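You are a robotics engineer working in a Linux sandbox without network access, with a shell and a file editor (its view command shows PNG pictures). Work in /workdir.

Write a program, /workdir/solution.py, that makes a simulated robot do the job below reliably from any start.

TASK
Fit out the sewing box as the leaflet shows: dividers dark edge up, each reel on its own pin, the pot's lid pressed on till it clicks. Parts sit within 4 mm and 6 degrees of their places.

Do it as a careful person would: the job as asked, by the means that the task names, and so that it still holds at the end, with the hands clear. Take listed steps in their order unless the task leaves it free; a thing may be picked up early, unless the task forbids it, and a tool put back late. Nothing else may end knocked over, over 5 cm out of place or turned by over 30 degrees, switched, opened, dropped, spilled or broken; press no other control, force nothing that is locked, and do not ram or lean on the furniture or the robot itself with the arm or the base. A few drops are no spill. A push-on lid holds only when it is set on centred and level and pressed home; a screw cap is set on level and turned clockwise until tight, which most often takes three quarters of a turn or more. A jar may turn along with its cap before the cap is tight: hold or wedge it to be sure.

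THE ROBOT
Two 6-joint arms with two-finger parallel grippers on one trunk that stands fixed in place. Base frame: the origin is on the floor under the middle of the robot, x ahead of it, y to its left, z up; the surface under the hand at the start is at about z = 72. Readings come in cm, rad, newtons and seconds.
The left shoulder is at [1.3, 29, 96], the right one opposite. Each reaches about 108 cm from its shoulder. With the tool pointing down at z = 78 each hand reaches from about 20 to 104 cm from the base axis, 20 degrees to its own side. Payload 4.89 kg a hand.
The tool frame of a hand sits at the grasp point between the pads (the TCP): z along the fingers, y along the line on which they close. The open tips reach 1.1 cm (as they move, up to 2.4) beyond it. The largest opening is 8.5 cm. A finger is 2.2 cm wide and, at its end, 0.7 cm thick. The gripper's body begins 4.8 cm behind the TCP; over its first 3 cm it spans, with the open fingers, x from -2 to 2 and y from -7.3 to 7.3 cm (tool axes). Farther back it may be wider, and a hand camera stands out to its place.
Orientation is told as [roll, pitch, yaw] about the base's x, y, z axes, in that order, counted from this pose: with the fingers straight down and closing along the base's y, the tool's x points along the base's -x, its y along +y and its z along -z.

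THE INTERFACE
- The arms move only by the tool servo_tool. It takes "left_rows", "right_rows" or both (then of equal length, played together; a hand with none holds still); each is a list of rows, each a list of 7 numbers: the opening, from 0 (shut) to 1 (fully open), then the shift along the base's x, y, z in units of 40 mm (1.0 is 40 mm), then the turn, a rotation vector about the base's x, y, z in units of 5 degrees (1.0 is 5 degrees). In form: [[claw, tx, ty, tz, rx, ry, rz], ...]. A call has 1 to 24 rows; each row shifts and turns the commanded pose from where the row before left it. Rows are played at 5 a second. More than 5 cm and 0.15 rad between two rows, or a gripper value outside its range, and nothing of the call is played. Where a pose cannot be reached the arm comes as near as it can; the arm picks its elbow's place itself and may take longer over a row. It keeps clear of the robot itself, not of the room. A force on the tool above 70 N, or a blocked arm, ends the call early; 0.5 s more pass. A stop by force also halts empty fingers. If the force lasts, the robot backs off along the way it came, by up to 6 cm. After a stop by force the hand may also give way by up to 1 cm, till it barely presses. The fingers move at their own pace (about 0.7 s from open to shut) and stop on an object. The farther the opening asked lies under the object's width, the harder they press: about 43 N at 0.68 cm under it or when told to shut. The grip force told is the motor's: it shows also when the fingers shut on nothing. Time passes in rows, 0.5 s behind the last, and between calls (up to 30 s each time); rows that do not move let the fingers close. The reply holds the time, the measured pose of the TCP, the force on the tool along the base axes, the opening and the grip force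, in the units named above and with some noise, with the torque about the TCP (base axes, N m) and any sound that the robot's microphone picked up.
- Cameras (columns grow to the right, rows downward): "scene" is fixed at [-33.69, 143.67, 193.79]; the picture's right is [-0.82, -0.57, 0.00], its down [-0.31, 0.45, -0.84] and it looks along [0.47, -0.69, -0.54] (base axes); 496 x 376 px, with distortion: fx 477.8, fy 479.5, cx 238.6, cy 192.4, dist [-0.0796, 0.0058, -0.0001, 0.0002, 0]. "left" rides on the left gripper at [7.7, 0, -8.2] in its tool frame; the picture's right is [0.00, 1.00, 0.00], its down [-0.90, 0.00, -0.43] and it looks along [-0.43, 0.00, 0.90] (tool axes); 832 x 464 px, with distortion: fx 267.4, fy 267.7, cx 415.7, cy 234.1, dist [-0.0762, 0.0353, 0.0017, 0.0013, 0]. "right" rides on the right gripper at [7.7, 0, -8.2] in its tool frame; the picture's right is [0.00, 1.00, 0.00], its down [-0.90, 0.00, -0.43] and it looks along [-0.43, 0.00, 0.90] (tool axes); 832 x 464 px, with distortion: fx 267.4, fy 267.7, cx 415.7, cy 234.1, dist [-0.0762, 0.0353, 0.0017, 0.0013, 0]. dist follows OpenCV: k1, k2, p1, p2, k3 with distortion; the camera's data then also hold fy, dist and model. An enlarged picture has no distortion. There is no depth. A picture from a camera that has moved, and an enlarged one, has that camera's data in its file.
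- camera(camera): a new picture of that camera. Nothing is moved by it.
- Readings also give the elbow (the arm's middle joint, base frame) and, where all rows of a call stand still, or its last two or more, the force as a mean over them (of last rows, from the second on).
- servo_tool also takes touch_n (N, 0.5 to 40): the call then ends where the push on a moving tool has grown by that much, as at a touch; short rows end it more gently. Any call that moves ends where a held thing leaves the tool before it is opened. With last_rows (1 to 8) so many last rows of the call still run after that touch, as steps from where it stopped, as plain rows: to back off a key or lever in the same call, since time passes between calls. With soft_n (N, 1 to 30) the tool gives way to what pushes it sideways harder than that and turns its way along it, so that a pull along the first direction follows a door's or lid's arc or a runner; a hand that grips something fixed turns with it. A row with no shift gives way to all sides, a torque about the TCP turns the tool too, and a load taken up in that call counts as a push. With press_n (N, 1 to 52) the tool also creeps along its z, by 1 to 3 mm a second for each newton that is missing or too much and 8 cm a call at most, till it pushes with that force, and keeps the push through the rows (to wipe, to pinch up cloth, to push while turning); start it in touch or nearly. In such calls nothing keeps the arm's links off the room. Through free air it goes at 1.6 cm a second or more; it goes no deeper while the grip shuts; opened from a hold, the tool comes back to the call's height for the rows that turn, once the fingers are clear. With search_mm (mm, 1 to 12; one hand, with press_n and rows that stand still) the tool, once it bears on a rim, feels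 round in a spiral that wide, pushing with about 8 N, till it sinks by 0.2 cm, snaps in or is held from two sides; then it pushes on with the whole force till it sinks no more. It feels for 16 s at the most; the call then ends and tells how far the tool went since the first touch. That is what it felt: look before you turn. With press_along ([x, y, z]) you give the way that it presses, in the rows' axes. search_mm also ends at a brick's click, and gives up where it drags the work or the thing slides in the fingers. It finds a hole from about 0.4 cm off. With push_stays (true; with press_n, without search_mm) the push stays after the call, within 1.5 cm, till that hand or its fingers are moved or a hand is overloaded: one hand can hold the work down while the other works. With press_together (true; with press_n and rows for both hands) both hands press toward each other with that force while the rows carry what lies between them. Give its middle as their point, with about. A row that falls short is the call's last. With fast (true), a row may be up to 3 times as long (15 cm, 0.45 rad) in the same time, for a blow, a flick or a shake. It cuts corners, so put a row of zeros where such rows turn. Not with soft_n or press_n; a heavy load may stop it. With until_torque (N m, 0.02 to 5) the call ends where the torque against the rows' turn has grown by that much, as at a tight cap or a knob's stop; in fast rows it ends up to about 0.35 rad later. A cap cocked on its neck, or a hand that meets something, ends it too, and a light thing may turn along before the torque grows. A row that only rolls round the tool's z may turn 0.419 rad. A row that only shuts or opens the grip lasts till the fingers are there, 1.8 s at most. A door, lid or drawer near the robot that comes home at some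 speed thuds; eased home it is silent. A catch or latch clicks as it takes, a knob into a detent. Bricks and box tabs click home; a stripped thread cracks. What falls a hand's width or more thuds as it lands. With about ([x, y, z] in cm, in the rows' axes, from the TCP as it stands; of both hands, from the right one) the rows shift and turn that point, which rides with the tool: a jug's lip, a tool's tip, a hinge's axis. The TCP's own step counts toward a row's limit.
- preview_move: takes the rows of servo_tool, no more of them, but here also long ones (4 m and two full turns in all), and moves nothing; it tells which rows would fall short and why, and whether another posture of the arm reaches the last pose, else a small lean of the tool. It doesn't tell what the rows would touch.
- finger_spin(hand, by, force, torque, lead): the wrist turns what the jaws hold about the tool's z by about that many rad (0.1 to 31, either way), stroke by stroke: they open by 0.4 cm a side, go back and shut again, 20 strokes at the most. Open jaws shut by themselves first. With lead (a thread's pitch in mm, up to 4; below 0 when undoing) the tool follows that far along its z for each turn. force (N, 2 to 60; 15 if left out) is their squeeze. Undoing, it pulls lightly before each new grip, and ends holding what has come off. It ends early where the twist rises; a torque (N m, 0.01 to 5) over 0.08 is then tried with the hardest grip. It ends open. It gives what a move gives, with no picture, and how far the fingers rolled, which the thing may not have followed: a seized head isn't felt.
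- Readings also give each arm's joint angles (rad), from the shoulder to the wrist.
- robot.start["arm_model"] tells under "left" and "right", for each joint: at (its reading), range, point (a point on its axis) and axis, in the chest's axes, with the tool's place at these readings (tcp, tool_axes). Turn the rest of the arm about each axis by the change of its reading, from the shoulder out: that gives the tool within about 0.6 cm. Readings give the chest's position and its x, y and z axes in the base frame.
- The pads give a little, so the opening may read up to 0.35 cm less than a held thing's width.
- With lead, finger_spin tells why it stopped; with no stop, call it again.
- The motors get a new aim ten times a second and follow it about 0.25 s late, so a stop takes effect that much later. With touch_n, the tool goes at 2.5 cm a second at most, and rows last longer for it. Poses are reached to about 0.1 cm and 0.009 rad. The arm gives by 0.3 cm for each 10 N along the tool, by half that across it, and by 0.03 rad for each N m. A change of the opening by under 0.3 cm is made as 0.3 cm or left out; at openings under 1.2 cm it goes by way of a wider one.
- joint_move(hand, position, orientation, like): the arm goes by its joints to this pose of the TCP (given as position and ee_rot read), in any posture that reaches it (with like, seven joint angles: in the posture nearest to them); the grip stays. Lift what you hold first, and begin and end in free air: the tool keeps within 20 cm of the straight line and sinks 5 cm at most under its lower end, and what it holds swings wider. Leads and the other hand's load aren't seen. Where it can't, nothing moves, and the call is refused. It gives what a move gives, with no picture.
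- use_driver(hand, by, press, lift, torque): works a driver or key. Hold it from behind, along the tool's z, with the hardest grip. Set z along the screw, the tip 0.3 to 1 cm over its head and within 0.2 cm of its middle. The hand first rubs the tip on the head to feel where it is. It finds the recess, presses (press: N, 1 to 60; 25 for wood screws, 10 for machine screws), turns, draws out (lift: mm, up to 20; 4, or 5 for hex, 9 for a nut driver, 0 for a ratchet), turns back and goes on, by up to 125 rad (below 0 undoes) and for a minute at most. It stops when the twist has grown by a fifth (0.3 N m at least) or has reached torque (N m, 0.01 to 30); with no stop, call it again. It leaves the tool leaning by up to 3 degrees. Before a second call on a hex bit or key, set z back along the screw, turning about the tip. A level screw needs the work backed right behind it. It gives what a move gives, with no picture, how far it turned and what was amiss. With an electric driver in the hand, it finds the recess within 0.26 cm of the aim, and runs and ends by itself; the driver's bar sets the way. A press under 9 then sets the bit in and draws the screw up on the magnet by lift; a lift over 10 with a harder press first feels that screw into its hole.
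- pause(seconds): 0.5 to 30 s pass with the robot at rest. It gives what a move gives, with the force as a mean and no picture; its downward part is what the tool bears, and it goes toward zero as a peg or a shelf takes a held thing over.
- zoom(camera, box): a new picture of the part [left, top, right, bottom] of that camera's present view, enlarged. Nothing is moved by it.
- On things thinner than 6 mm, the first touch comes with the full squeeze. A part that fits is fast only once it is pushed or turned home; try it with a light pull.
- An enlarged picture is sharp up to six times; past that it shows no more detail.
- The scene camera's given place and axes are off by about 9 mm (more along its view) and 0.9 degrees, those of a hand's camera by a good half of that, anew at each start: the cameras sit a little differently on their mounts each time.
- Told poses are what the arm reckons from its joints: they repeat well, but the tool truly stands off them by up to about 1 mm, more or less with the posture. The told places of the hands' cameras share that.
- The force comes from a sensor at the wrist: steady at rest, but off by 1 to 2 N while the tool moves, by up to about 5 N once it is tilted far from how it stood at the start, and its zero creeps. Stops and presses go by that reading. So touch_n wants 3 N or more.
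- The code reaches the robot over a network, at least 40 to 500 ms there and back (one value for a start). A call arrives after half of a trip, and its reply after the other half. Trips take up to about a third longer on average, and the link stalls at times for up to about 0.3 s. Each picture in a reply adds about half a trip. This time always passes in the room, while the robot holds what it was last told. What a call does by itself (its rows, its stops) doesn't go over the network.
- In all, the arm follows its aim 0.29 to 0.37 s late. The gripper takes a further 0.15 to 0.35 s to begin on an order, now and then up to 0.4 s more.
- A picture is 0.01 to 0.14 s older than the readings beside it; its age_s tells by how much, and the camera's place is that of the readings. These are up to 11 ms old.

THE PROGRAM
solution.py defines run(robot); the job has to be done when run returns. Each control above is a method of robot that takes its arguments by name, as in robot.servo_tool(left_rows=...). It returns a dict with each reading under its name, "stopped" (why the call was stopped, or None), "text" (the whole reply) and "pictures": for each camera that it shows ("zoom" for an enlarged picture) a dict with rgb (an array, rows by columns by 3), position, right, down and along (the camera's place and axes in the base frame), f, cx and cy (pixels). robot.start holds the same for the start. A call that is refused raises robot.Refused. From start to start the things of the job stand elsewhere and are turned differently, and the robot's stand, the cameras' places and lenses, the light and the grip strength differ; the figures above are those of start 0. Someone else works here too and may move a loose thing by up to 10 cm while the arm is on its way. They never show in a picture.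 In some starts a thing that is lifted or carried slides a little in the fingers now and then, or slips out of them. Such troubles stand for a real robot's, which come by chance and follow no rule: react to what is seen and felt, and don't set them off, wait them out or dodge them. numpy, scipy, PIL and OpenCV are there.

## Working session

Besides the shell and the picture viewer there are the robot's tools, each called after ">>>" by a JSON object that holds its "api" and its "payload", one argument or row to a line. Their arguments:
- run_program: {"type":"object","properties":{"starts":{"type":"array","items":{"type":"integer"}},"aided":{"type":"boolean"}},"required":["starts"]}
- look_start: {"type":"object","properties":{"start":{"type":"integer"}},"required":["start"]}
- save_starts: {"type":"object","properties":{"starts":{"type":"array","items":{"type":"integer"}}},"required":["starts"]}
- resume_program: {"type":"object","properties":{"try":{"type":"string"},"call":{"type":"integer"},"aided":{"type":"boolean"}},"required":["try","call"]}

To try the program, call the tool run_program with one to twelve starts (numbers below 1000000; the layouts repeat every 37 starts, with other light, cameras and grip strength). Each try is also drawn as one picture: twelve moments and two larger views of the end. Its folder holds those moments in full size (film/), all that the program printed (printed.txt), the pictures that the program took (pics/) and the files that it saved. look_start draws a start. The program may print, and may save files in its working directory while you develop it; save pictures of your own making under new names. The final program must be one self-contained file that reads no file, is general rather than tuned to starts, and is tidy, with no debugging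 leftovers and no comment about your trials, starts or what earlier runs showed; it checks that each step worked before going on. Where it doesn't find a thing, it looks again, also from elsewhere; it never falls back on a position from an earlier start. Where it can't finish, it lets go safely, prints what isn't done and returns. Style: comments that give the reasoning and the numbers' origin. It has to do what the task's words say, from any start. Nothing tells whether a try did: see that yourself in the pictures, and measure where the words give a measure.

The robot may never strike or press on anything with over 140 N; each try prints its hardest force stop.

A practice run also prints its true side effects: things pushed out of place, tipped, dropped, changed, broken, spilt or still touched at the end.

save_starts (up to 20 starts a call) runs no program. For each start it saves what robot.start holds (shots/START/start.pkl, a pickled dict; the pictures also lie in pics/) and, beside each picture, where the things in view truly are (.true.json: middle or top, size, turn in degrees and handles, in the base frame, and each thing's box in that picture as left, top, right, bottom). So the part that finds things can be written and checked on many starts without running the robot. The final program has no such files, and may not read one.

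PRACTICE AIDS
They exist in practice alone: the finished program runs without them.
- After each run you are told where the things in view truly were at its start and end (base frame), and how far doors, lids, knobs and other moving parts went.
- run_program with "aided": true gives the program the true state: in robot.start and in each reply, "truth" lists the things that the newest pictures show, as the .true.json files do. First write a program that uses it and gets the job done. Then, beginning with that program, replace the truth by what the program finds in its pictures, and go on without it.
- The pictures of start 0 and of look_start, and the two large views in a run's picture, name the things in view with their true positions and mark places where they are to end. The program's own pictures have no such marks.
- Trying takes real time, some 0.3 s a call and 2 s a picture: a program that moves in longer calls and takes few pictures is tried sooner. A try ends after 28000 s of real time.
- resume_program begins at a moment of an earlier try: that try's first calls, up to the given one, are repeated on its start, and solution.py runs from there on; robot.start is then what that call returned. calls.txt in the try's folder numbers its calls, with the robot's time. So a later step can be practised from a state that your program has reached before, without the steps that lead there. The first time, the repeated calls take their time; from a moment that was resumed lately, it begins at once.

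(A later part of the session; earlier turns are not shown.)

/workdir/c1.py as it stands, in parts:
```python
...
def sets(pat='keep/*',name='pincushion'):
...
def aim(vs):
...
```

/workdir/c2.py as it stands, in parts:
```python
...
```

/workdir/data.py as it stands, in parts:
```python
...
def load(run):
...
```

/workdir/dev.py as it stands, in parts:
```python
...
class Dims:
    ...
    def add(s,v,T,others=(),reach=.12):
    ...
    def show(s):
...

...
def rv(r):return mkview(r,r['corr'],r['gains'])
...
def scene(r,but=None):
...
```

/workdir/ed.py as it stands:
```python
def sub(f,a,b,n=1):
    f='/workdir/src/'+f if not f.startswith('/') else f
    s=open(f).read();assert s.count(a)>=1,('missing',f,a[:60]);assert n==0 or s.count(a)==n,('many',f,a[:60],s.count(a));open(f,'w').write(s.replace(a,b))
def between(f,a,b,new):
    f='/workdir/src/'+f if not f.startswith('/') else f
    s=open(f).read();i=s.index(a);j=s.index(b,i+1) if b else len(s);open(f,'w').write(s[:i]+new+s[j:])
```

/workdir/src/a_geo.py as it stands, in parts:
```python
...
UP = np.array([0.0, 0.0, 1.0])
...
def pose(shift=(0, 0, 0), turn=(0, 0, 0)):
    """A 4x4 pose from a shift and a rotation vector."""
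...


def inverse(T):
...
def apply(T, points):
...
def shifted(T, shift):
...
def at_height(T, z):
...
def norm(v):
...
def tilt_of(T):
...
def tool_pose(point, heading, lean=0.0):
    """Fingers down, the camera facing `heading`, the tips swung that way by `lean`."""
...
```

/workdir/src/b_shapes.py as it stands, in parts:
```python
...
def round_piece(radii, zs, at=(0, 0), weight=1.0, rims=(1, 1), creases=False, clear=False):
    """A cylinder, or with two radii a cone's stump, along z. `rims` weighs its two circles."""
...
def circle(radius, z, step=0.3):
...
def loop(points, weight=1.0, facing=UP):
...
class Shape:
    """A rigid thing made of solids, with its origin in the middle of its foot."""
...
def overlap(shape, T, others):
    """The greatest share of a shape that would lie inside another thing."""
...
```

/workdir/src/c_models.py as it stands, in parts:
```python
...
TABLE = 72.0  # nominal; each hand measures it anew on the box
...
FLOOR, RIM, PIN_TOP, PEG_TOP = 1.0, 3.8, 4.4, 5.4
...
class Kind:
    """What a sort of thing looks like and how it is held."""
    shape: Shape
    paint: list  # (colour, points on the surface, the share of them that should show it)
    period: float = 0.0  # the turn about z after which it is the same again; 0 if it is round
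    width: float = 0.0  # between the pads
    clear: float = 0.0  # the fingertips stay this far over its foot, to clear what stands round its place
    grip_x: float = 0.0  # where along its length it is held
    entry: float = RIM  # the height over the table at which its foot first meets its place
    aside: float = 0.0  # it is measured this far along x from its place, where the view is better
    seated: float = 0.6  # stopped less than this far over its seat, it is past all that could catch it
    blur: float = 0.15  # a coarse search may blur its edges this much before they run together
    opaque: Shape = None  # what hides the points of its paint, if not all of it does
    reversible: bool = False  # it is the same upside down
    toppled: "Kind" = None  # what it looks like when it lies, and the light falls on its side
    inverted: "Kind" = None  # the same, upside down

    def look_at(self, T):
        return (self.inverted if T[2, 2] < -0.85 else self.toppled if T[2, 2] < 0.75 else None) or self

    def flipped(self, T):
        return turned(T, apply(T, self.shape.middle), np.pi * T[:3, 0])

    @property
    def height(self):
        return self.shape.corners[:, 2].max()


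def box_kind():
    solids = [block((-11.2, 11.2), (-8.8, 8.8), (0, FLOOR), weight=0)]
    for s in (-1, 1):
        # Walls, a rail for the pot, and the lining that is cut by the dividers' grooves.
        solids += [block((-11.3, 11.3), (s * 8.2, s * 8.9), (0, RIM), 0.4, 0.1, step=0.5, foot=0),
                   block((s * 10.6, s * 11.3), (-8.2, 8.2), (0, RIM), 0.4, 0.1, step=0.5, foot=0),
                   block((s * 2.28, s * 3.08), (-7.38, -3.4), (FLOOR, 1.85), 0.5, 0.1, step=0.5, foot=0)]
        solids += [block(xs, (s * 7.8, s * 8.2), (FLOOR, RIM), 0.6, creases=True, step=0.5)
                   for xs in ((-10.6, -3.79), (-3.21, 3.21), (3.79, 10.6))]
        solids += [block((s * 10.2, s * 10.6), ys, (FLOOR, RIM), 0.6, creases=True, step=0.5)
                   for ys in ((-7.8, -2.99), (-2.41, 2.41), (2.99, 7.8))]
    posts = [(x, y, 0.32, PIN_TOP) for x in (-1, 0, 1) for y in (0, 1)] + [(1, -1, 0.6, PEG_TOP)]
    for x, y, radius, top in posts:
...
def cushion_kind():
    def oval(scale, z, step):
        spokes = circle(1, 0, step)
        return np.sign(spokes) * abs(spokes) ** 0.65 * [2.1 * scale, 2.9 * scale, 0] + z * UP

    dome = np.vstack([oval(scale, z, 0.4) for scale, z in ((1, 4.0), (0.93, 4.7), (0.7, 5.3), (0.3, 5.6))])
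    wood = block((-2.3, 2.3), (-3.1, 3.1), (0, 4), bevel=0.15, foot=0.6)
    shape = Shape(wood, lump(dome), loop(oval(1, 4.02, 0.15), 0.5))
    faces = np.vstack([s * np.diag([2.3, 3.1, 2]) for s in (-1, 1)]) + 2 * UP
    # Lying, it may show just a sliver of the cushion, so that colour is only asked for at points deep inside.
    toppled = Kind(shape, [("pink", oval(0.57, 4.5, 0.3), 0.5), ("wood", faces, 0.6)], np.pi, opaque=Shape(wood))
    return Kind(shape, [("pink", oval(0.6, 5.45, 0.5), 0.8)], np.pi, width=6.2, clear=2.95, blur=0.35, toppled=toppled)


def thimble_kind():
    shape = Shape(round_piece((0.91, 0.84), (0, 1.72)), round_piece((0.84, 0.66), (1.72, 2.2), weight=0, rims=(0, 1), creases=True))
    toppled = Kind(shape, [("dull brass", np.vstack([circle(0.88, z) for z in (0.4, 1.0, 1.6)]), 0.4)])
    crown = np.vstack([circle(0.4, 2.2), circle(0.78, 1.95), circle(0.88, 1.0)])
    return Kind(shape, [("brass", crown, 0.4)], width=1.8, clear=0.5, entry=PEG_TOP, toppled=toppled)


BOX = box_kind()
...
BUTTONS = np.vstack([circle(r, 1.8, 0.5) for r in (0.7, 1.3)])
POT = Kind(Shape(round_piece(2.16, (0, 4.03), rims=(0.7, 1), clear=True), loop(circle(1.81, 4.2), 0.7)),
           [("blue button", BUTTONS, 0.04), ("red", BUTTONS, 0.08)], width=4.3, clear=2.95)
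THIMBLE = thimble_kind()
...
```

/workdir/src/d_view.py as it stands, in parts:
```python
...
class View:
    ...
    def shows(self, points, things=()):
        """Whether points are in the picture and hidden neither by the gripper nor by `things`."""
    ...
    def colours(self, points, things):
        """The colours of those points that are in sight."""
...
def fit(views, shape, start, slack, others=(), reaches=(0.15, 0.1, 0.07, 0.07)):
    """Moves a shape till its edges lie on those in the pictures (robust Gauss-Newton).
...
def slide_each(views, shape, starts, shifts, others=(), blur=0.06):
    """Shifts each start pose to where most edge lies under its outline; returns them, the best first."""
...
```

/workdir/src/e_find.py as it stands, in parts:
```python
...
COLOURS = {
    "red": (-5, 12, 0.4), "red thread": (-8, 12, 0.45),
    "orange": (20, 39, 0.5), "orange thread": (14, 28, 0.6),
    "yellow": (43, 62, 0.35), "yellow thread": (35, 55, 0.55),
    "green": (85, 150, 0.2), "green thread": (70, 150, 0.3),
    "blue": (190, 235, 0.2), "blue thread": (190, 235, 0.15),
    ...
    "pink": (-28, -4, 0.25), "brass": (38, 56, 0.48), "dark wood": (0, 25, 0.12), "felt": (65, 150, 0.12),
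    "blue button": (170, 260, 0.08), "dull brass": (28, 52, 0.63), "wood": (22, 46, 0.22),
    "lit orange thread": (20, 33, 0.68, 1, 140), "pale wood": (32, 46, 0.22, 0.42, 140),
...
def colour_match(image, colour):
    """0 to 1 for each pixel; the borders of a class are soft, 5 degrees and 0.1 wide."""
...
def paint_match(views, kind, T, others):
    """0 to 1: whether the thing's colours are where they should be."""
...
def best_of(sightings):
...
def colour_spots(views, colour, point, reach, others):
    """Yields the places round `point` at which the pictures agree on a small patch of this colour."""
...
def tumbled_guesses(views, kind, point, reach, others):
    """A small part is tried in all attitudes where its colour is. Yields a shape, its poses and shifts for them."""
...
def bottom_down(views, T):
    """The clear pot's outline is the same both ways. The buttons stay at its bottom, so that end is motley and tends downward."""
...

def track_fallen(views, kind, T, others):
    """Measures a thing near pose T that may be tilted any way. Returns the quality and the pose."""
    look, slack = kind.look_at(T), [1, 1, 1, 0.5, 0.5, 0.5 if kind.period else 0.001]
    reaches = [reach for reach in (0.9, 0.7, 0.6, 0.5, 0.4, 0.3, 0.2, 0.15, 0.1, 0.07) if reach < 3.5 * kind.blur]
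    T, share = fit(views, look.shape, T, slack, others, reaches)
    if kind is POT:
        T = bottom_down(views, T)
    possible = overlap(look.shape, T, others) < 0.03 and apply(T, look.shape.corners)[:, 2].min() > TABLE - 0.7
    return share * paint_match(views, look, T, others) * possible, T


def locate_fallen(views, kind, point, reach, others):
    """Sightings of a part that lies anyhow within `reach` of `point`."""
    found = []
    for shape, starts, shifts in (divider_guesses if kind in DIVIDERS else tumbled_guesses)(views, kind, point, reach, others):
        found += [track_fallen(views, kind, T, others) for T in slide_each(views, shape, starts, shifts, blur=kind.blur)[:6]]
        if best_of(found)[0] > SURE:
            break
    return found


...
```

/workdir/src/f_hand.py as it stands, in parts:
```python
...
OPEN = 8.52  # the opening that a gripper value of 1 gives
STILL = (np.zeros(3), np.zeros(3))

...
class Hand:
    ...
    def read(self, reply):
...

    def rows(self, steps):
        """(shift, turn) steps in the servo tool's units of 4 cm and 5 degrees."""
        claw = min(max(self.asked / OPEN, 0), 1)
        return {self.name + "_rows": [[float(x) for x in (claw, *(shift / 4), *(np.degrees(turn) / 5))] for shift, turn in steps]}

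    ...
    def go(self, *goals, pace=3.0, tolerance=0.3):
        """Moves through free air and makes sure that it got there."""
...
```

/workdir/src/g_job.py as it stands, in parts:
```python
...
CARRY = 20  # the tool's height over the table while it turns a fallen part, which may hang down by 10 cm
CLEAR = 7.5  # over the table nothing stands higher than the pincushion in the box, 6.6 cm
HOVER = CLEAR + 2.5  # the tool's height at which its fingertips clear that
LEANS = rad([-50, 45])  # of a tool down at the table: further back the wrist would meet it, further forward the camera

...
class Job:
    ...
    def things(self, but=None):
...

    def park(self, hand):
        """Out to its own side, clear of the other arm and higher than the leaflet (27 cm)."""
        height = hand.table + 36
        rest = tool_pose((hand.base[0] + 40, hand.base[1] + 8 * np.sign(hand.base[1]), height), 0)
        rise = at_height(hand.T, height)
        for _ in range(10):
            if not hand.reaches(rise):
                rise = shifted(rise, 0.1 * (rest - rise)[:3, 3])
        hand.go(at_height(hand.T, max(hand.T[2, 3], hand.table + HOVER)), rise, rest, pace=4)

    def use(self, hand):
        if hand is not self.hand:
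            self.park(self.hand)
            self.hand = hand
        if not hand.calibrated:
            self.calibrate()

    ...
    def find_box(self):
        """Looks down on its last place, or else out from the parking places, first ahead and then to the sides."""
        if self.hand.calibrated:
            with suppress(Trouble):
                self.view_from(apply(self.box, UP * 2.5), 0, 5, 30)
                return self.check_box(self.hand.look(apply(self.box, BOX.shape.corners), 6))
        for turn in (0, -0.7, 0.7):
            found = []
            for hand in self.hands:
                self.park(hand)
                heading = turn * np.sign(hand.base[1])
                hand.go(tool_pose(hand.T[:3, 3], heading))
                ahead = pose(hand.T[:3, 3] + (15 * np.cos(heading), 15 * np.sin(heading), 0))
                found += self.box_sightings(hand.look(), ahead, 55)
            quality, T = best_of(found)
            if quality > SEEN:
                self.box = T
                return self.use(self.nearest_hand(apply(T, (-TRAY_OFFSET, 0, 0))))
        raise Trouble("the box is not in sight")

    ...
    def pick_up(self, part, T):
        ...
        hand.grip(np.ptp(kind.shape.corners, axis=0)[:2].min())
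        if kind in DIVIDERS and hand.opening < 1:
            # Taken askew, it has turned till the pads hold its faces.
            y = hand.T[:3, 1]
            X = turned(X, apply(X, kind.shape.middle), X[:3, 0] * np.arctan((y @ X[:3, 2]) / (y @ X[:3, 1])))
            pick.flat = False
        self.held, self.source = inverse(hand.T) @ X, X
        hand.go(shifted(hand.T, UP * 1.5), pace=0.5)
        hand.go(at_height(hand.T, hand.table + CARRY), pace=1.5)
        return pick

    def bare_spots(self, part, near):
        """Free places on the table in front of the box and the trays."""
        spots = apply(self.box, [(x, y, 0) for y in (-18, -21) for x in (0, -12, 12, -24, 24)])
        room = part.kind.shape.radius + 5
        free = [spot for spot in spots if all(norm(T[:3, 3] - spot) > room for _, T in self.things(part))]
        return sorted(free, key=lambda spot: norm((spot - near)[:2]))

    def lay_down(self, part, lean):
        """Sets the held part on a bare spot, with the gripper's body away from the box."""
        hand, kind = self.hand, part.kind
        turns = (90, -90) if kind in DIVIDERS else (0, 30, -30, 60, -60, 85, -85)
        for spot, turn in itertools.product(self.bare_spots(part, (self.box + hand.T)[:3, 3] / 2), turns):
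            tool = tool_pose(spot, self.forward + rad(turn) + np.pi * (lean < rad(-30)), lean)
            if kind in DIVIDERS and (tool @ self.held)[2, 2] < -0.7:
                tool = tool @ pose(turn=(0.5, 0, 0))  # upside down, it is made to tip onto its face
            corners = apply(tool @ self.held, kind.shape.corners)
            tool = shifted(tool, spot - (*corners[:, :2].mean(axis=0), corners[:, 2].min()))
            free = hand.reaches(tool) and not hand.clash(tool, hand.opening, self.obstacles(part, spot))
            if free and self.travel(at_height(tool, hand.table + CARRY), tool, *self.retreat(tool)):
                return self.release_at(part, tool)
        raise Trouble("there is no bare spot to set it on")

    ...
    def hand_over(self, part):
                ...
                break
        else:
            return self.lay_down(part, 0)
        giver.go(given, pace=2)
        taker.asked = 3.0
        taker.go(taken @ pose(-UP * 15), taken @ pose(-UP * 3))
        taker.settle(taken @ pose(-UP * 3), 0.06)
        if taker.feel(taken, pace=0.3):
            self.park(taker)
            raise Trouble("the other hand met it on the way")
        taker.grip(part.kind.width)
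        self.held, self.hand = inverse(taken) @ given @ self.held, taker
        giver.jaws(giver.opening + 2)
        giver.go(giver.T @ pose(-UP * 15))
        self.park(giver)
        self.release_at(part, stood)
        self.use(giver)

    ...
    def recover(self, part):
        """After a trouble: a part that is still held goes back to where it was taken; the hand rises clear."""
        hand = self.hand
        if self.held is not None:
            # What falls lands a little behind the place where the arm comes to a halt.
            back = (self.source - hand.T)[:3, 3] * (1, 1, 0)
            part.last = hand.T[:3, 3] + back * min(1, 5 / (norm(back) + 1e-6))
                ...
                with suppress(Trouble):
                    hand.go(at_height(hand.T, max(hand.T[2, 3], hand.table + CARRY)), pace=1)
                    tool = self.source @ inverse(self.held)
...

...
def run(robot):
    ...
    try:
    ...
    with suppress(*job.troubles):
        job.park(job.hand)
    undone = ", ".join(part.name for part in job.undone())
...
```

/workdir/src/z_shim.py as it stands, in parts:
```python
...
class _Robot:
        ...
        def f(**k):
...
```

View /workdir/pics/b.png

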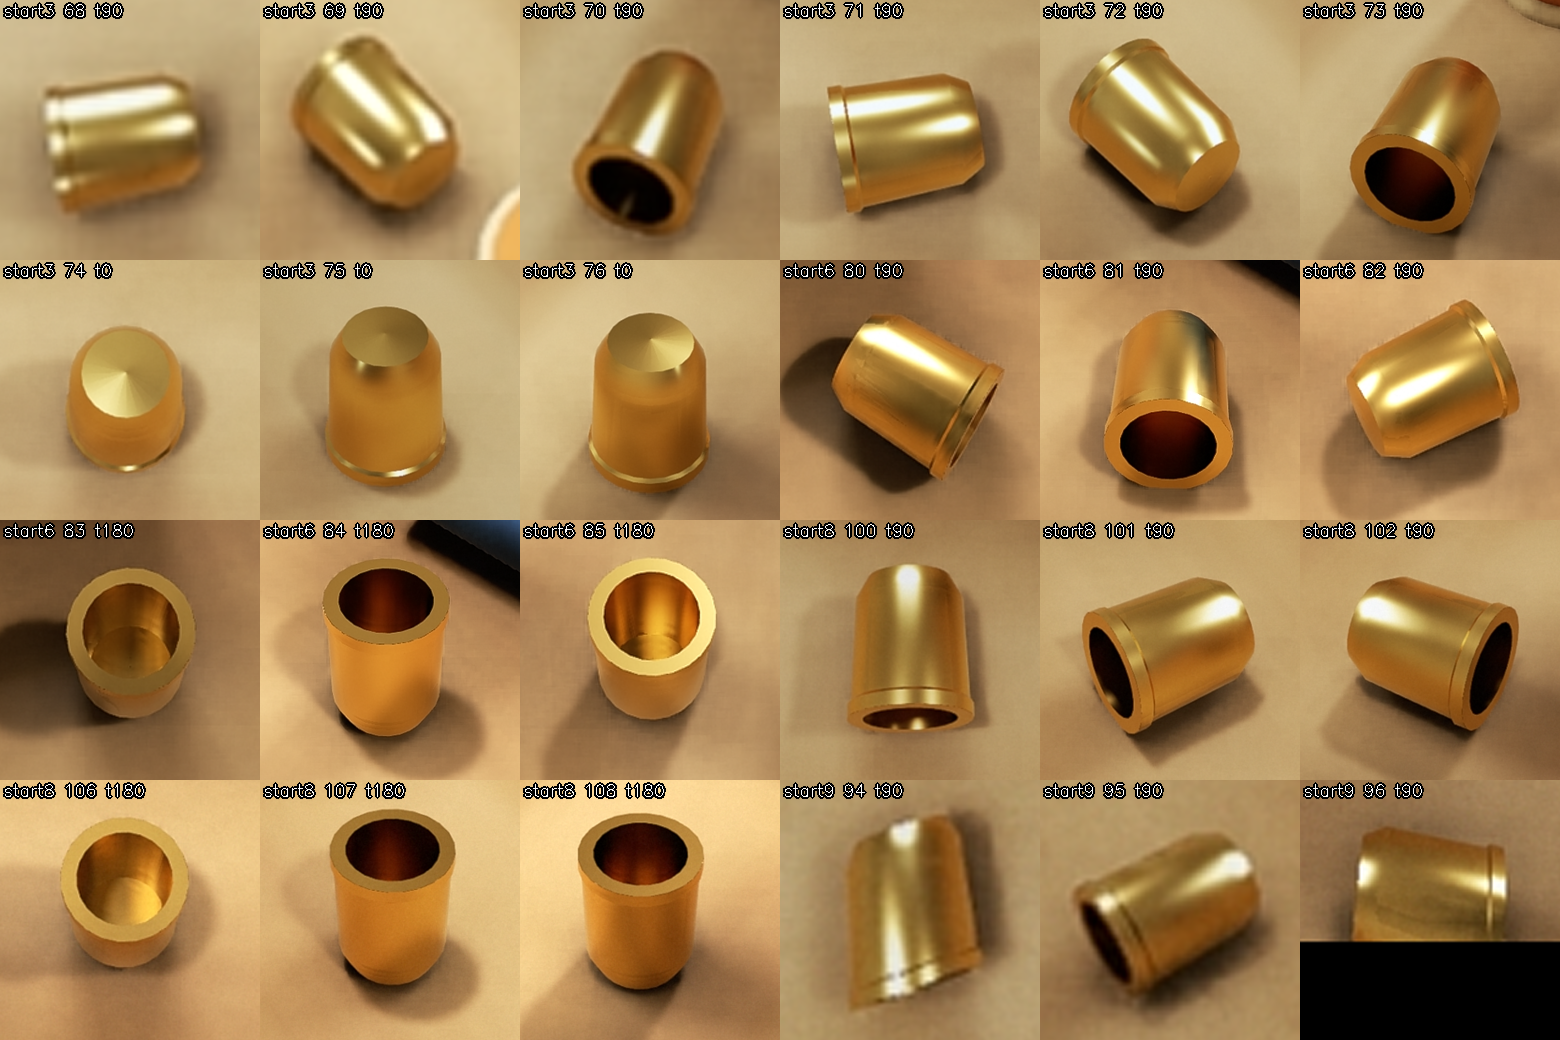

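View /workdir/pics/a.png

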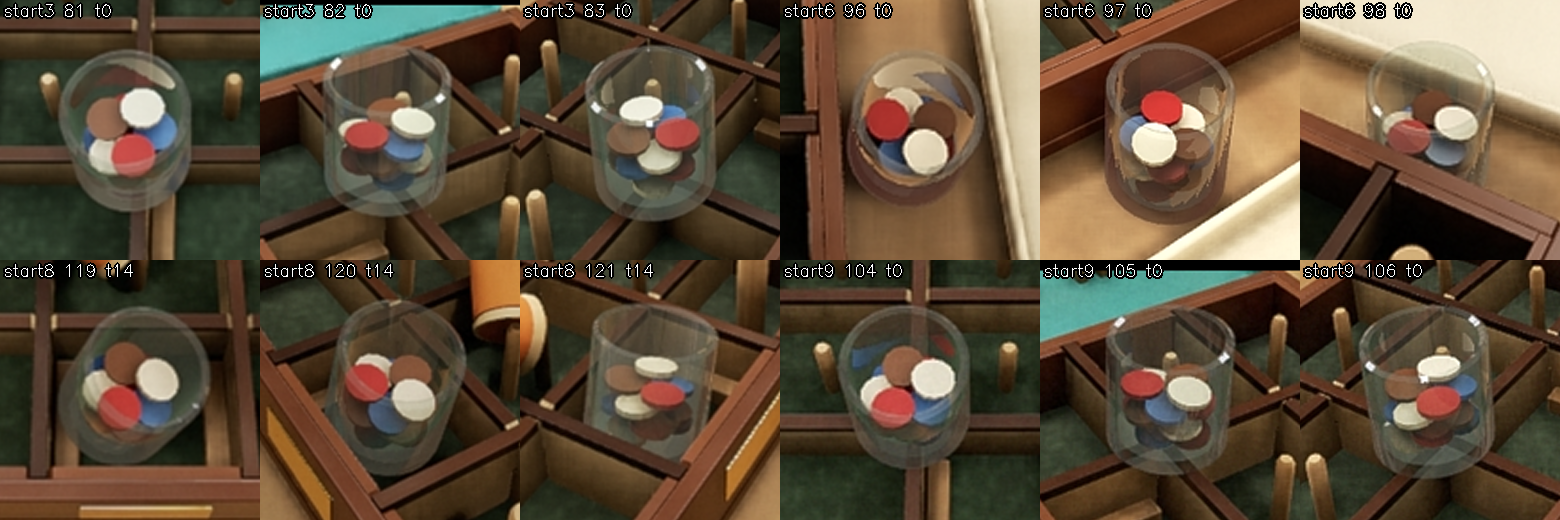

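```bash
cd /workdir && cat > c6.py <<'E'
from c1 import *
cv2.setNumThreads(1)
COLOURS['b2']=(200,260,.08);COLOURS['b3']=(200,250,.15)
for d,rs,t in sets(name='button pot'):
    vs=[rv(r) for r in rs];oth=scene(rs[0],'button pot');c=np.array(t['centre']);p=aim(vs)
    for col in('blue button','blue thread','b2','b3'):
        sp=list(colour_spots(vs,col,p,16,oth));print(d,col,[round(float(norm(s-c))) for s in sp[:8]],apply(inverse(rs[0]['box']),sp[0]).round(0))
def shp(a=.96):return Shape(round_piece(a,(0,.22),weight=0,rims=(1,.5)),round_piece((0.89, 0.84), (.22, 1.72),rims=(0,1)), round_piece((0.84, 0.64), (1.72, 2.2), weight=0, rims=(0, 1), creases=True),loop(circle(.66,-.02),2,-UP))
old=THIMBLE.shape;new=shp();D=Dims(new);k=THIMBLE
for d,rs,t in sets(name='thimble'):
    vs=[rv(r) for r in rs];oth=scene(rs[0],'thimble');c=np.array(t['centre'])
    out=[]
    for sh in(old,new):
        k.toppled.shape=sh
        _,starts,shifts=next(tumbled_guesses(vs,k,c,2,oth));C=slide_each(vs,sh,starts,shifts,blur=.15)[:6];C+=[k.flipped(T) for T in C]
        F=[fit(vs,sh,T,[1,1,1,.5,.5,.001],oth,(.5,.4,.3,.2,.15,.1,.07))[::-1] for T in C]
        q,T=best_of(F);q2=max([a for a,X in F if X[:3,2]@T[:3,2]<.9])
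        out.append('%.2f(%d) /%.2f t%d e%.2f p%.2f %.2f'%(q,np.argmax([f[0] for f in F]),q2,np.degrees(tilt_of(T)),norm(apply(T,sh.middle)-c),paint_match(vs,k,T,oth),paint_match(vs,k.toppled,T,oth)))
    if norm(aim(vs)-vs[0].eye)<28 and q>.6:
        for v in vs:D.add(v,T,oth)
    print(d,rs[0]['i'],t['tilt'],*out,sep=' | ')
D.show()
E
OMP_NUM_THREADS=1 timeout 500 python c6.py
```

```text
030_start3 blue button [14, 15, 13, 15, 21, 16, 1, 17] [-17.  -7.   2.]
030_start3 blue thread [21, 1, 21, 5, 20, 6, 24, 22] [  0. -23.   2.]
030_start3 b2 [21, 1, 21, 5, 20, 6, 24, 22] [  0. -23.   2.]
030_start3 b3 [21, 1, 21, 5, 20, 6, 24, 22] [  0. -23.   2.]
030_start6 blue button [10, 1, 9, 11, 25, 25, 21, 12] [ 10. -14.   2.]
030_start6 blue thread [10, 1, 9, 11, 12, 6, 7, 24] [ 10. -14.   2.]
030_start6 b2 [10, 1, 9, 11, 12, 7, 6, 24] [ 10. -14.   2.]
030_start6 b3 [10, 1, 9, 11, 12, 6, 7, 24] [ 10. -14.   2.]
030_start8 blue button [15, 17, 15, 18, 20, 1, 18, 19] [-16.  -7.   3.]
030_start8 blue thread [1, 6, 4, 23, 20, 18, 17, 16] [ 0. -6.  4.]
030_start8 b2 [1, 6, 17, 4, 23, 20, 18, 17] [ 0. -6.  4.]
030_start8 b3 [1, 6, 4, 23, 20, 18, 17, 16] [ 0. -6.  4.]
030_start9 blue button [13, 14, 12, 12, 16, 1, 16, 18] [-15.  -8.   3.]
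030_start9 blue thread [1, 5, 27, 23, 21, 19, 18, 18] [-3. -3.  6.]
030_start9 b2 [1, 5, 27, 23, 21, 19, 18, 18] [-3. -3.  6.]
030_start9 b3 [1, 5, 27, 23, 21, 19, 18, 18] [-3. -3.  6.]
030_start3 | 68 | 90 | 0.68(1) /0.67 t138 e0.58 p0.25 0.94 | 0.72(0) /0.62 t92 e0.16 p0.35 1.00
030_start3 | 71 | 90 | 0.59(1) /0.53 t103 e0.15 p0.21 1.00 | 0.68(0) /0.51 t91 e0.12 p0.25 1.00
030_start3 | 74 | 0 | 0.91(5) /0.59 t0 e0.10 p0.58 1.00 | 0.89(10) /0.57 t1 e0.09 p0.57 1.00
030_start3 | 86 | 0 | 0.88(3) /0.75 t1 e0.11 p0.59 1.00 | 0.87(0) /0.59 t1 e0.09 p0.60 1.00
030_start3 | 89 | 0 | 0.00(0) /0.00 t0 e4.05 p0.00 0.00 | 0.00(0) /0.00 t0 e4.06 p0.00 0.00/workdir/dev.py:44: RuntimeWarning: divide by zero encountered in scalar divide
  c=so.corners.mean(0);rd=(p-c)*[1,1,0];rd/=norm(rd);z0,z1=so.corners[:,2].min(),so.corners[:,2].max();t=np.clip((p[2]-z0)/(z1-z0),0,1)
Traceback (most recent call last):
  File "/workdir/c6.py", line 15, in <module>
    _,starts,shifts=next(tumbled_guesses(vs,k,c,2,oth));C=slide_each(vs,sh,starts,shifts,blur=.15)[:6];C+=[k.flipped(T) for T in C]
                    ~~~~^^^^^^^^^^^^^^^^^^^^^^^^^^^^^^^
  File "/workdir/src/e_find.py", line 178, in tumbled_guesses
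    for spot in itertools.islice(colour_spots(views, colour, point, reach, others), 3 if reach > 5 else 1):
                ~~~~~~~~~~~~~~~~^^^^^^^^^^^^^^^^^^^^^^^^^^^^^^^^^^^^^^^^^^^^^^^^^^^^^^^^^^^^^^^^^^^^^^^^^^
  File "/workdir/src/e_find.py", line 156, in colour_spots
    patch = cv2.GaussianBlur(match, (0, 0), 0.7 * cm) - 0.9 * cv2.GaussianBlur(match, (0, 0), 3 * cm)
            ~~~~~~~~~~~~~~~~^^^^^^^^^^^^^^^^^^^^^^^^^
cv2.error: OpenCV(4.12.0) /io/opencv/modules/imgproc/src/smooth.dispatch.cpp:293: error: (-215:Assertion failed) ksize.width > 0 && ksize.width % 2 == 1 && ksize.height > 0 && ksize.height % 2 == 1 in function 'createGaussianKernels'
```

```bash
cd /workdir && python - <<'E'
s=open('c6.py').read()
i=s.index("for d,rs,t in sets(name='button pot')");j=s.index('def shp')
s=s[:i]+'''for run in sorted(glob.glob('runs/029_*'))+sorted(glob.glob('runs/030_*')):
    o=[]
    for r in load(run):
        X=r['parts']['button pot'][1]
        if X is not None and r['tag'] in('survey','recheck') and len(o)<8:
            v=rv(r)
            if v.shows(apply(X,BUTTONS)).all():
                col=v.colours(apply(X,BUTTONS),[])[None];o.append('%.2f/%.2f'%(colour_match(col,'blue button').mean(),colour_match(col,'b2').mean()))
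    print(run[5:],*o)
'''+s[j:]
s=s.replace("    out=[]\n","    out=[]\n    if abs(aim(vs)-c).max()>17:continue\n").replace('(200,260,.08)','(195,260,.08)')
open('c6.py','w').write(s)
E
OMP_NUM_THREADS=1 timeout 500 python c6.py 2>&1 | grep -v Warn
```

```text
  c=so.corners.mean(0);rd=(p-c)*[1,1,0];rd/=norm(rd);z0,z1=so.corners[:,2].min(),so.corners[:,2].max();t=np.clip((p[2]-z0)/(z1-z0),0,1)
029_start10 0.08/0.08 0.18/0.18 0.00/0.00 0.00/0.00 0.19/0.19 0.19/0.19
029_start12 0.12/0.12 0.12/0.12 0.08/0.08 0.12/0.12 0.12/0.12 0.08/0.08 0.12/0.12 0.12/0.12
029_start3 0.05/0.05 0.12/0.12 0.00/0.00 0.00/0.00
029_start5 0.03/0.03 0.15/0.15 0.08/0.08 0.17/0.17
029_start7 0.08/0.08 0.15/0.15 0.08/0.08 0.19/0.19 0.09/0.06 0.21/0.19 0.08/0.08 0.19/0.19
029_start9 0.08/0.08 0.15/0.15 0.08/0.08 0.12/0.12 0.19/0.19 0.08/0.08 0.08/0.08 0.07/0.07
030_start3 0.06/0.06 0.15/0.15 0.12/0.12 0.19/0.19 0.10/0.08 0.19/0.19 0.05/0.05 0.10/0.10
030_start6 0.11/0.11 0.15/0.15 0.19/0.19 0.15/0.15 0.23/0.23 0.18/0.18 0.12/0.12
030_start8 0.06/0.06 0.19/0.19 0.10/0.10 0.10/0.10
030_start9 0.07/0.07 0.12/0.12 0.11/0.11 0.12/0.12
030_start3 | 68 | 90 | 0.68(1) /0.67 t138 e0.58 p0.25 0.94 | 0.72(0) /0.62 t92 e0.16 p0.35 1.00
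030_start3 | 71 | 90 | 0.59(1) /0.53 t103 e0.15 p0.21 1.00 | 0.68(0) /0.51 t91 e0.12 p0.25 1.00
030_start3 | 74 | 0 | 0.91(5) /0.59 t0 e0.10 p0.58 1.00 | 0.89(10) /0.57 t1 e0.09 p0.57 1.00
030_start3 | 86 | 0 | 0.88(3) /0.75 t1 e0.11 p0.59 1.00 | 0.87(0) /0.59 t1 e0.09 p0.60 1.00
030_start3 | 89 | 0 | 0.00(0) /0.00 t0 e4.05 p0.00 0.00 | 0.00(0) /0.00 t0 e4.06 p0.00 0.00
030_start6 | 80 | 90 | 0.66(2) /0.55 t103 e0.11 p0.37 1.00 | 0.73(0) /0.57 t90 e0.06 p0.42 1.00
030_start6 | 83 | 180 | 0.67(7) /0.61 t173 e0.24 p0.09 1.00 | 0.70(4) /0.59 t178 e0.06 p0.09 1.00
030_start6 | 86 | 180 | 0.69(2) /0.67 t4 e0.15 p0.88 1.00 | 0.69(1) /0.65 t171 e0.18 p0.09 1.00
030_start6 | 89 | 180 | 0.69(11) /0.61 t172 e0.20 p0.06 1.00 | 0.72(5) /0.61 t179 e0.06 p0.05 1.00
030_start8 | 97 | 90 | 0.60(8) /0.59 t85 e0.54 p0.48 1.00 | 0.61(5) /0.59 t44 e0.72 p0.65 1.00
030_start8 | 100 | 90 | 0.73(7) /0.56 t87 e0.08 p0.46 1.00 | 0.74(9) /0.55 t90 e0.10 p0.48 1.00
030_start8 | 106 | 180 | 0.81(8) /0.63 t178 e0.15 p0.16 1.00 | 0.70(1) /0.58 t178 e0.14 p0.12 1.00
030_start8 | 109 | 180 | 0.80(1) /0.67 t2 e0.15 p0.63 1.00 | 0.77(6) /0.77 t5 e0.11 p0.59 1.00
030_start8 | 112 | 180 | 0.85(5) /0.67 t178 e0.14 p0.15 1.00 | 0.76(3) /0.62 t177 e0.14 p0.15 1.00
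030_start9 | 94 | 90 | 0.63(2) /0.57 t81 e0.52 p0.44 1.00 | 0.66(2) /0.63 t42 e0.69 p0.77 1.00
0 R [0.   0.01 0.96 0.94 0.01 0.21] 420 0.83
1 R [-0.   -0.    0.9   0.84  0.22  1.77] 314 0.84
2 R [0.01 0.   0.84 0.65 1.72 2.15] 180 0.74
3 R [ 0.01  0.01  0.7   0.7  -0.02 -0.02] 263 0.75
```

```bash
cd /workdir && cat > e.py <<'E'
from ed import *
sub('e_find.py','"blue button": (170, 260','"blue button": (195, 260')
between('c_models.py','def thimble_kind','\n\nBOX = ','''def thimble_kind():
    shape = Shape(round_piece(0.95, (0, 0.22), weight=0, rims=(1, 0.5)), round_piece((0.9, 0.84), (0.22, 1.76), rims=(0, 1)),
                  round_piece((0.84, 0.65), (1.76, 2.18), weight=0, rims=(0, 1), creases=True), loop(circle(0.7, -0.02), 2, -UP))
    toppled = Kind(shape, [("dull brass", np.vstack([circle(0.88, z) for z in (0.4, 1.0, 1.6)]), 0.4)])
    crown = np.vstack([circle(0.4, 2.2), circle(0.78, 1.95), circle(0.88, 1.0)])
    return Kind(shape, [("brass", crown, 0.28)], width=1.8, clear=0.5, entry=PEG_TOP, toppled=toppled, inverted=toppled)
''')
sub('c_models.py','blur=0.35, toppled=toppled)','blur=0.35,\n                toppled=toppled, inverted=toppled)')
between('e_find.py','def track_fallen','\n\ndef locate_fallen','''def track_fallen(views, kind, start, others):
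    """Measures a thing near the pose `start`, which may be tilted any way. Returns the quality and the pose."""
    slack, found = [1, 1, 1, 0.5, 0.5, 0.5 if kind.period else 0.001], []
    reaches = [reach for reach in (0.9, 0.7, 0.6, 0.5, 0.4, 0.3, 0.2, 0.15, 0.1, 0.07) if reach < 3.5 * kind.blur]
    # The thimble's outline is nearly the same both ways round, so both are tried; its mouth decides.
    for _ in range(2 if kind is THIMBLE else 1):
        look = kind.look_at(start)
        T, share = fit(views, look.shape, start, slack, others, reaches)
        if kind is POT:
            T = bottom_down(views, T)
        possible = overlap(look.shape, T, others) < 0.03 and apply(T, look.shape.corners)[:, 2].min() > TABLE - 0.7
        found.append((share * paint_match(views, look, T, others) * possible, T))
        start = kind.flipped(T)
    return best_of(found)
''')
sub('f_hand.py','''    def rows(self, steps):''','''    @property
    def rest(self):
        """Out to its own side, clear of the other arm and higher than the leaflet (27 cm)."""
        return tool_pose((self.base[0] + 40, self.base[1] + 8 * np.sign(self.base[1]), self.table + 36), 0)

    def ascent(self, height):
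        """A way up to this height over the table: straight at first, then drawn in as far as the reach wants."""
        clear, top = (at_height(self.T, max(self.T[2, 3], self.table + z)) for z in (HOVER, height))
        for _ in range(20):
            if not self.reaches(top):
                top = shifted(top, 0.05 * (self.rest - top)[:3, 3] * (1, 1, 0))
        return clear, top

    def park(self):
        self.go(*self.ascent(self.rest[2, 3] - self.table), self.rest, pace=4)

    def rows(self, steps):''')
sub('f_hand.py','''STILL = (np''','''CLEAR = 7.5  # over the table nothing stands higher than the pincushion in the box, 6.6 cm
HOVER = CLEAR + 2.5  # the tool's height at which its fingertips clear that
STILL = (np''')
between('g_job.py','CLEAR = 7.5','LEANS = ','')
between('g_job.py','    def park(self, hand)','    def use(','')
sub('g_job.py','self.park(self.hand)','self.hand.park()');sub('g_job.py','self.park(hand)','hand.park()');sub('g_job.py','self.park(taker)','taker.park()');sub('g_job.py','self.park(giver)','giver.park()');sub('g_job.py','job.park(job.hand)','job.hand.park()')
sub('g_job.py','hand.go(at_height(hand.T, hand.table + CARRY), pace=1.5)','hand.go(*hand.ascent(CARRY), pace=1.5)')
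sub('g_job.py','hand.go(at_height(hand.T, max(hand.T[2, 3], hand.table + CARRY)), pace=1)','hand.go(*hand.ascent(CARRY), pace=1)')
between('g_job.py','    def bare_spots','    def lay_down','''    def bare_spots(self, part, near):
        """Free places on the table in front of the box and the trays. Within 38 cm of its shoulder an arm is cramped."""
        def cost(spot):
            return norm((spot - near)[:2]) + 3 * sum(max(0, 38 - norm((spot - hand.base)[:2])) for hand in self.hands)

        spots = apply(self.box, [(x, y, 0) for y in (-18, -21) for x in (0, -12, 12, -24, 24)])
        room = part.kind.shape.radius + 5
        return sorted((spot for spot in spots if all(norm(T[:3, 3] - spot) > room for _, T in self.things(part))), key=cost)

''')
E
python e.py; grep -n "park\|CARRY" src/g_job.py; export OMP_NUM_THREADS=1 OPENBLAS_NUM_THREADS=1; timeout 250 python c2.py "button pot"; timeout 300 python c2.py thimble
```

```text
6:CARRY = 20  # the tool's height over the table while it turns a fallen part, which may hang down by 10 cm
122:        self.hand = self.hands[0]  # the one at work; the other is parked
160:            self.hand.park()
187:        """Looks down on its last place, or else out from the parking places, first ahead and then to the sides."""
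195:                hand.park()
657:        hand.go(*hand.ascent(CARRY), pace=1.5)
680:            if free and self.travel(at_height(tool, hand.table + CARRY), tool, *self.retreat(tool)):
692:        hand.go(at_height(tool, hand.table + CARRY), shifted(tool, UP * 5), pace=2)
713:                station = pose(spot + UP * CARRY, UP * yaw) @ pose(turn=(-np.sign(self.held[2, 1]) * np.pi / 4, 0, 0))
729:            taker.park()
735:        giver.park()
750:                    hand.go(*hand.ascent(CARRY), pace=1)
809:        job.hand.park()
030_start3 81 W tilt 0/0 q 0.94 err 0.1 4s
030_start6 96 W tilt 0/104 q 0.00 err 11.0 7s
030_start8 119 W tilt 14/13 q 0.94 err 0.1 2s
030_start9 104 W tilt 0/0 q 0.96 err 0.1 2s
030_start3 68 W tilt 90/129 q 0.66 err 19.0 3s
030_start3 71 c tilt 90/90 q 0.89 err 0.1 1s
030_start3 74 c tilt 0/0 q 0.80 err 0.1 1s
030_start3 86 W tilt 0/1 q 0.77 err 0.1 3s
030_start6 80 c tilt 90/90 q 0.88 err 0.1 1s
030_start6 83 c tilt 180/179 q 0.79 err 0.0 1s
030_start6 86 W tilt 180/5 q 0.69 err 0.2 3s
030_start6 89 c tilt 180/179 q 0.87 err 0.0 1s
030_start8 97 W tilt 90/92 q 0.81 err 0.0 1s
030_start8 100 c tilt 90/90 q 0.83 err 0.1 1s
030_start8 106 c tilt 180/179 q 0.88 err 0.1 1s
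030_start8 109 W tilt 180/178 q 0.77 err 0.1 3s
030_start8 112 c tilt 180/179 q 0.93 err 0.1 1s
030_start9 94 W tilt 90/51 q 0.66 err 31.0 3s
```

```bash
cd /workdir && ls && wc -l src/* && cat build.sh
```

```text
__pycache__
ba0.py
base.py
build.sh
c1.py
c2.py
c3.py
c4.py
c5.py
c6.py
cal.pkl
cal.py
data.py
dev.py
drops.py
dv.py
e.py
ed.py
exp_div.py
exp_drop.py
exp_lid.py
exp_salv.py
exp_tumble.py
fall.py
final_026.py
fshow.py
gains.pkl
hd.py
held.py
k1.py
k2.py
k3.py
keep
kin.py
lay.py
lg.sh
lid.py
mk.sh
mont.py
p1.py
p2.py
p3.py
pack.py
pics
runs
sh2.py
shots
show.py
sm.sh
solution.py
src
src_bak_012
src_bak_023
st.sh
start0
sv.sh
t.py
t2.py
    76 src/a_geo.py
   163 src/b_shapes.py
   156 src/c_models.py
   165 src/d_view.py
   248 src/e_find.py
   177 src/f_hand.py
   811 src/g_job.py
    93 src/proto.py
    73 src/proto_hand.py
    31 src/study.py
    79 src/z_shim.py
  2072 total
#!/bin/sh
cd /workdir
if [ "$1" = final ]; then cat src/[a-k]_*.py > solution.py; else cat src/[a-k]_*.py src/z_shim.py > solution.py; fi
python -m py_compile solution.py && wc -l solution.py
```

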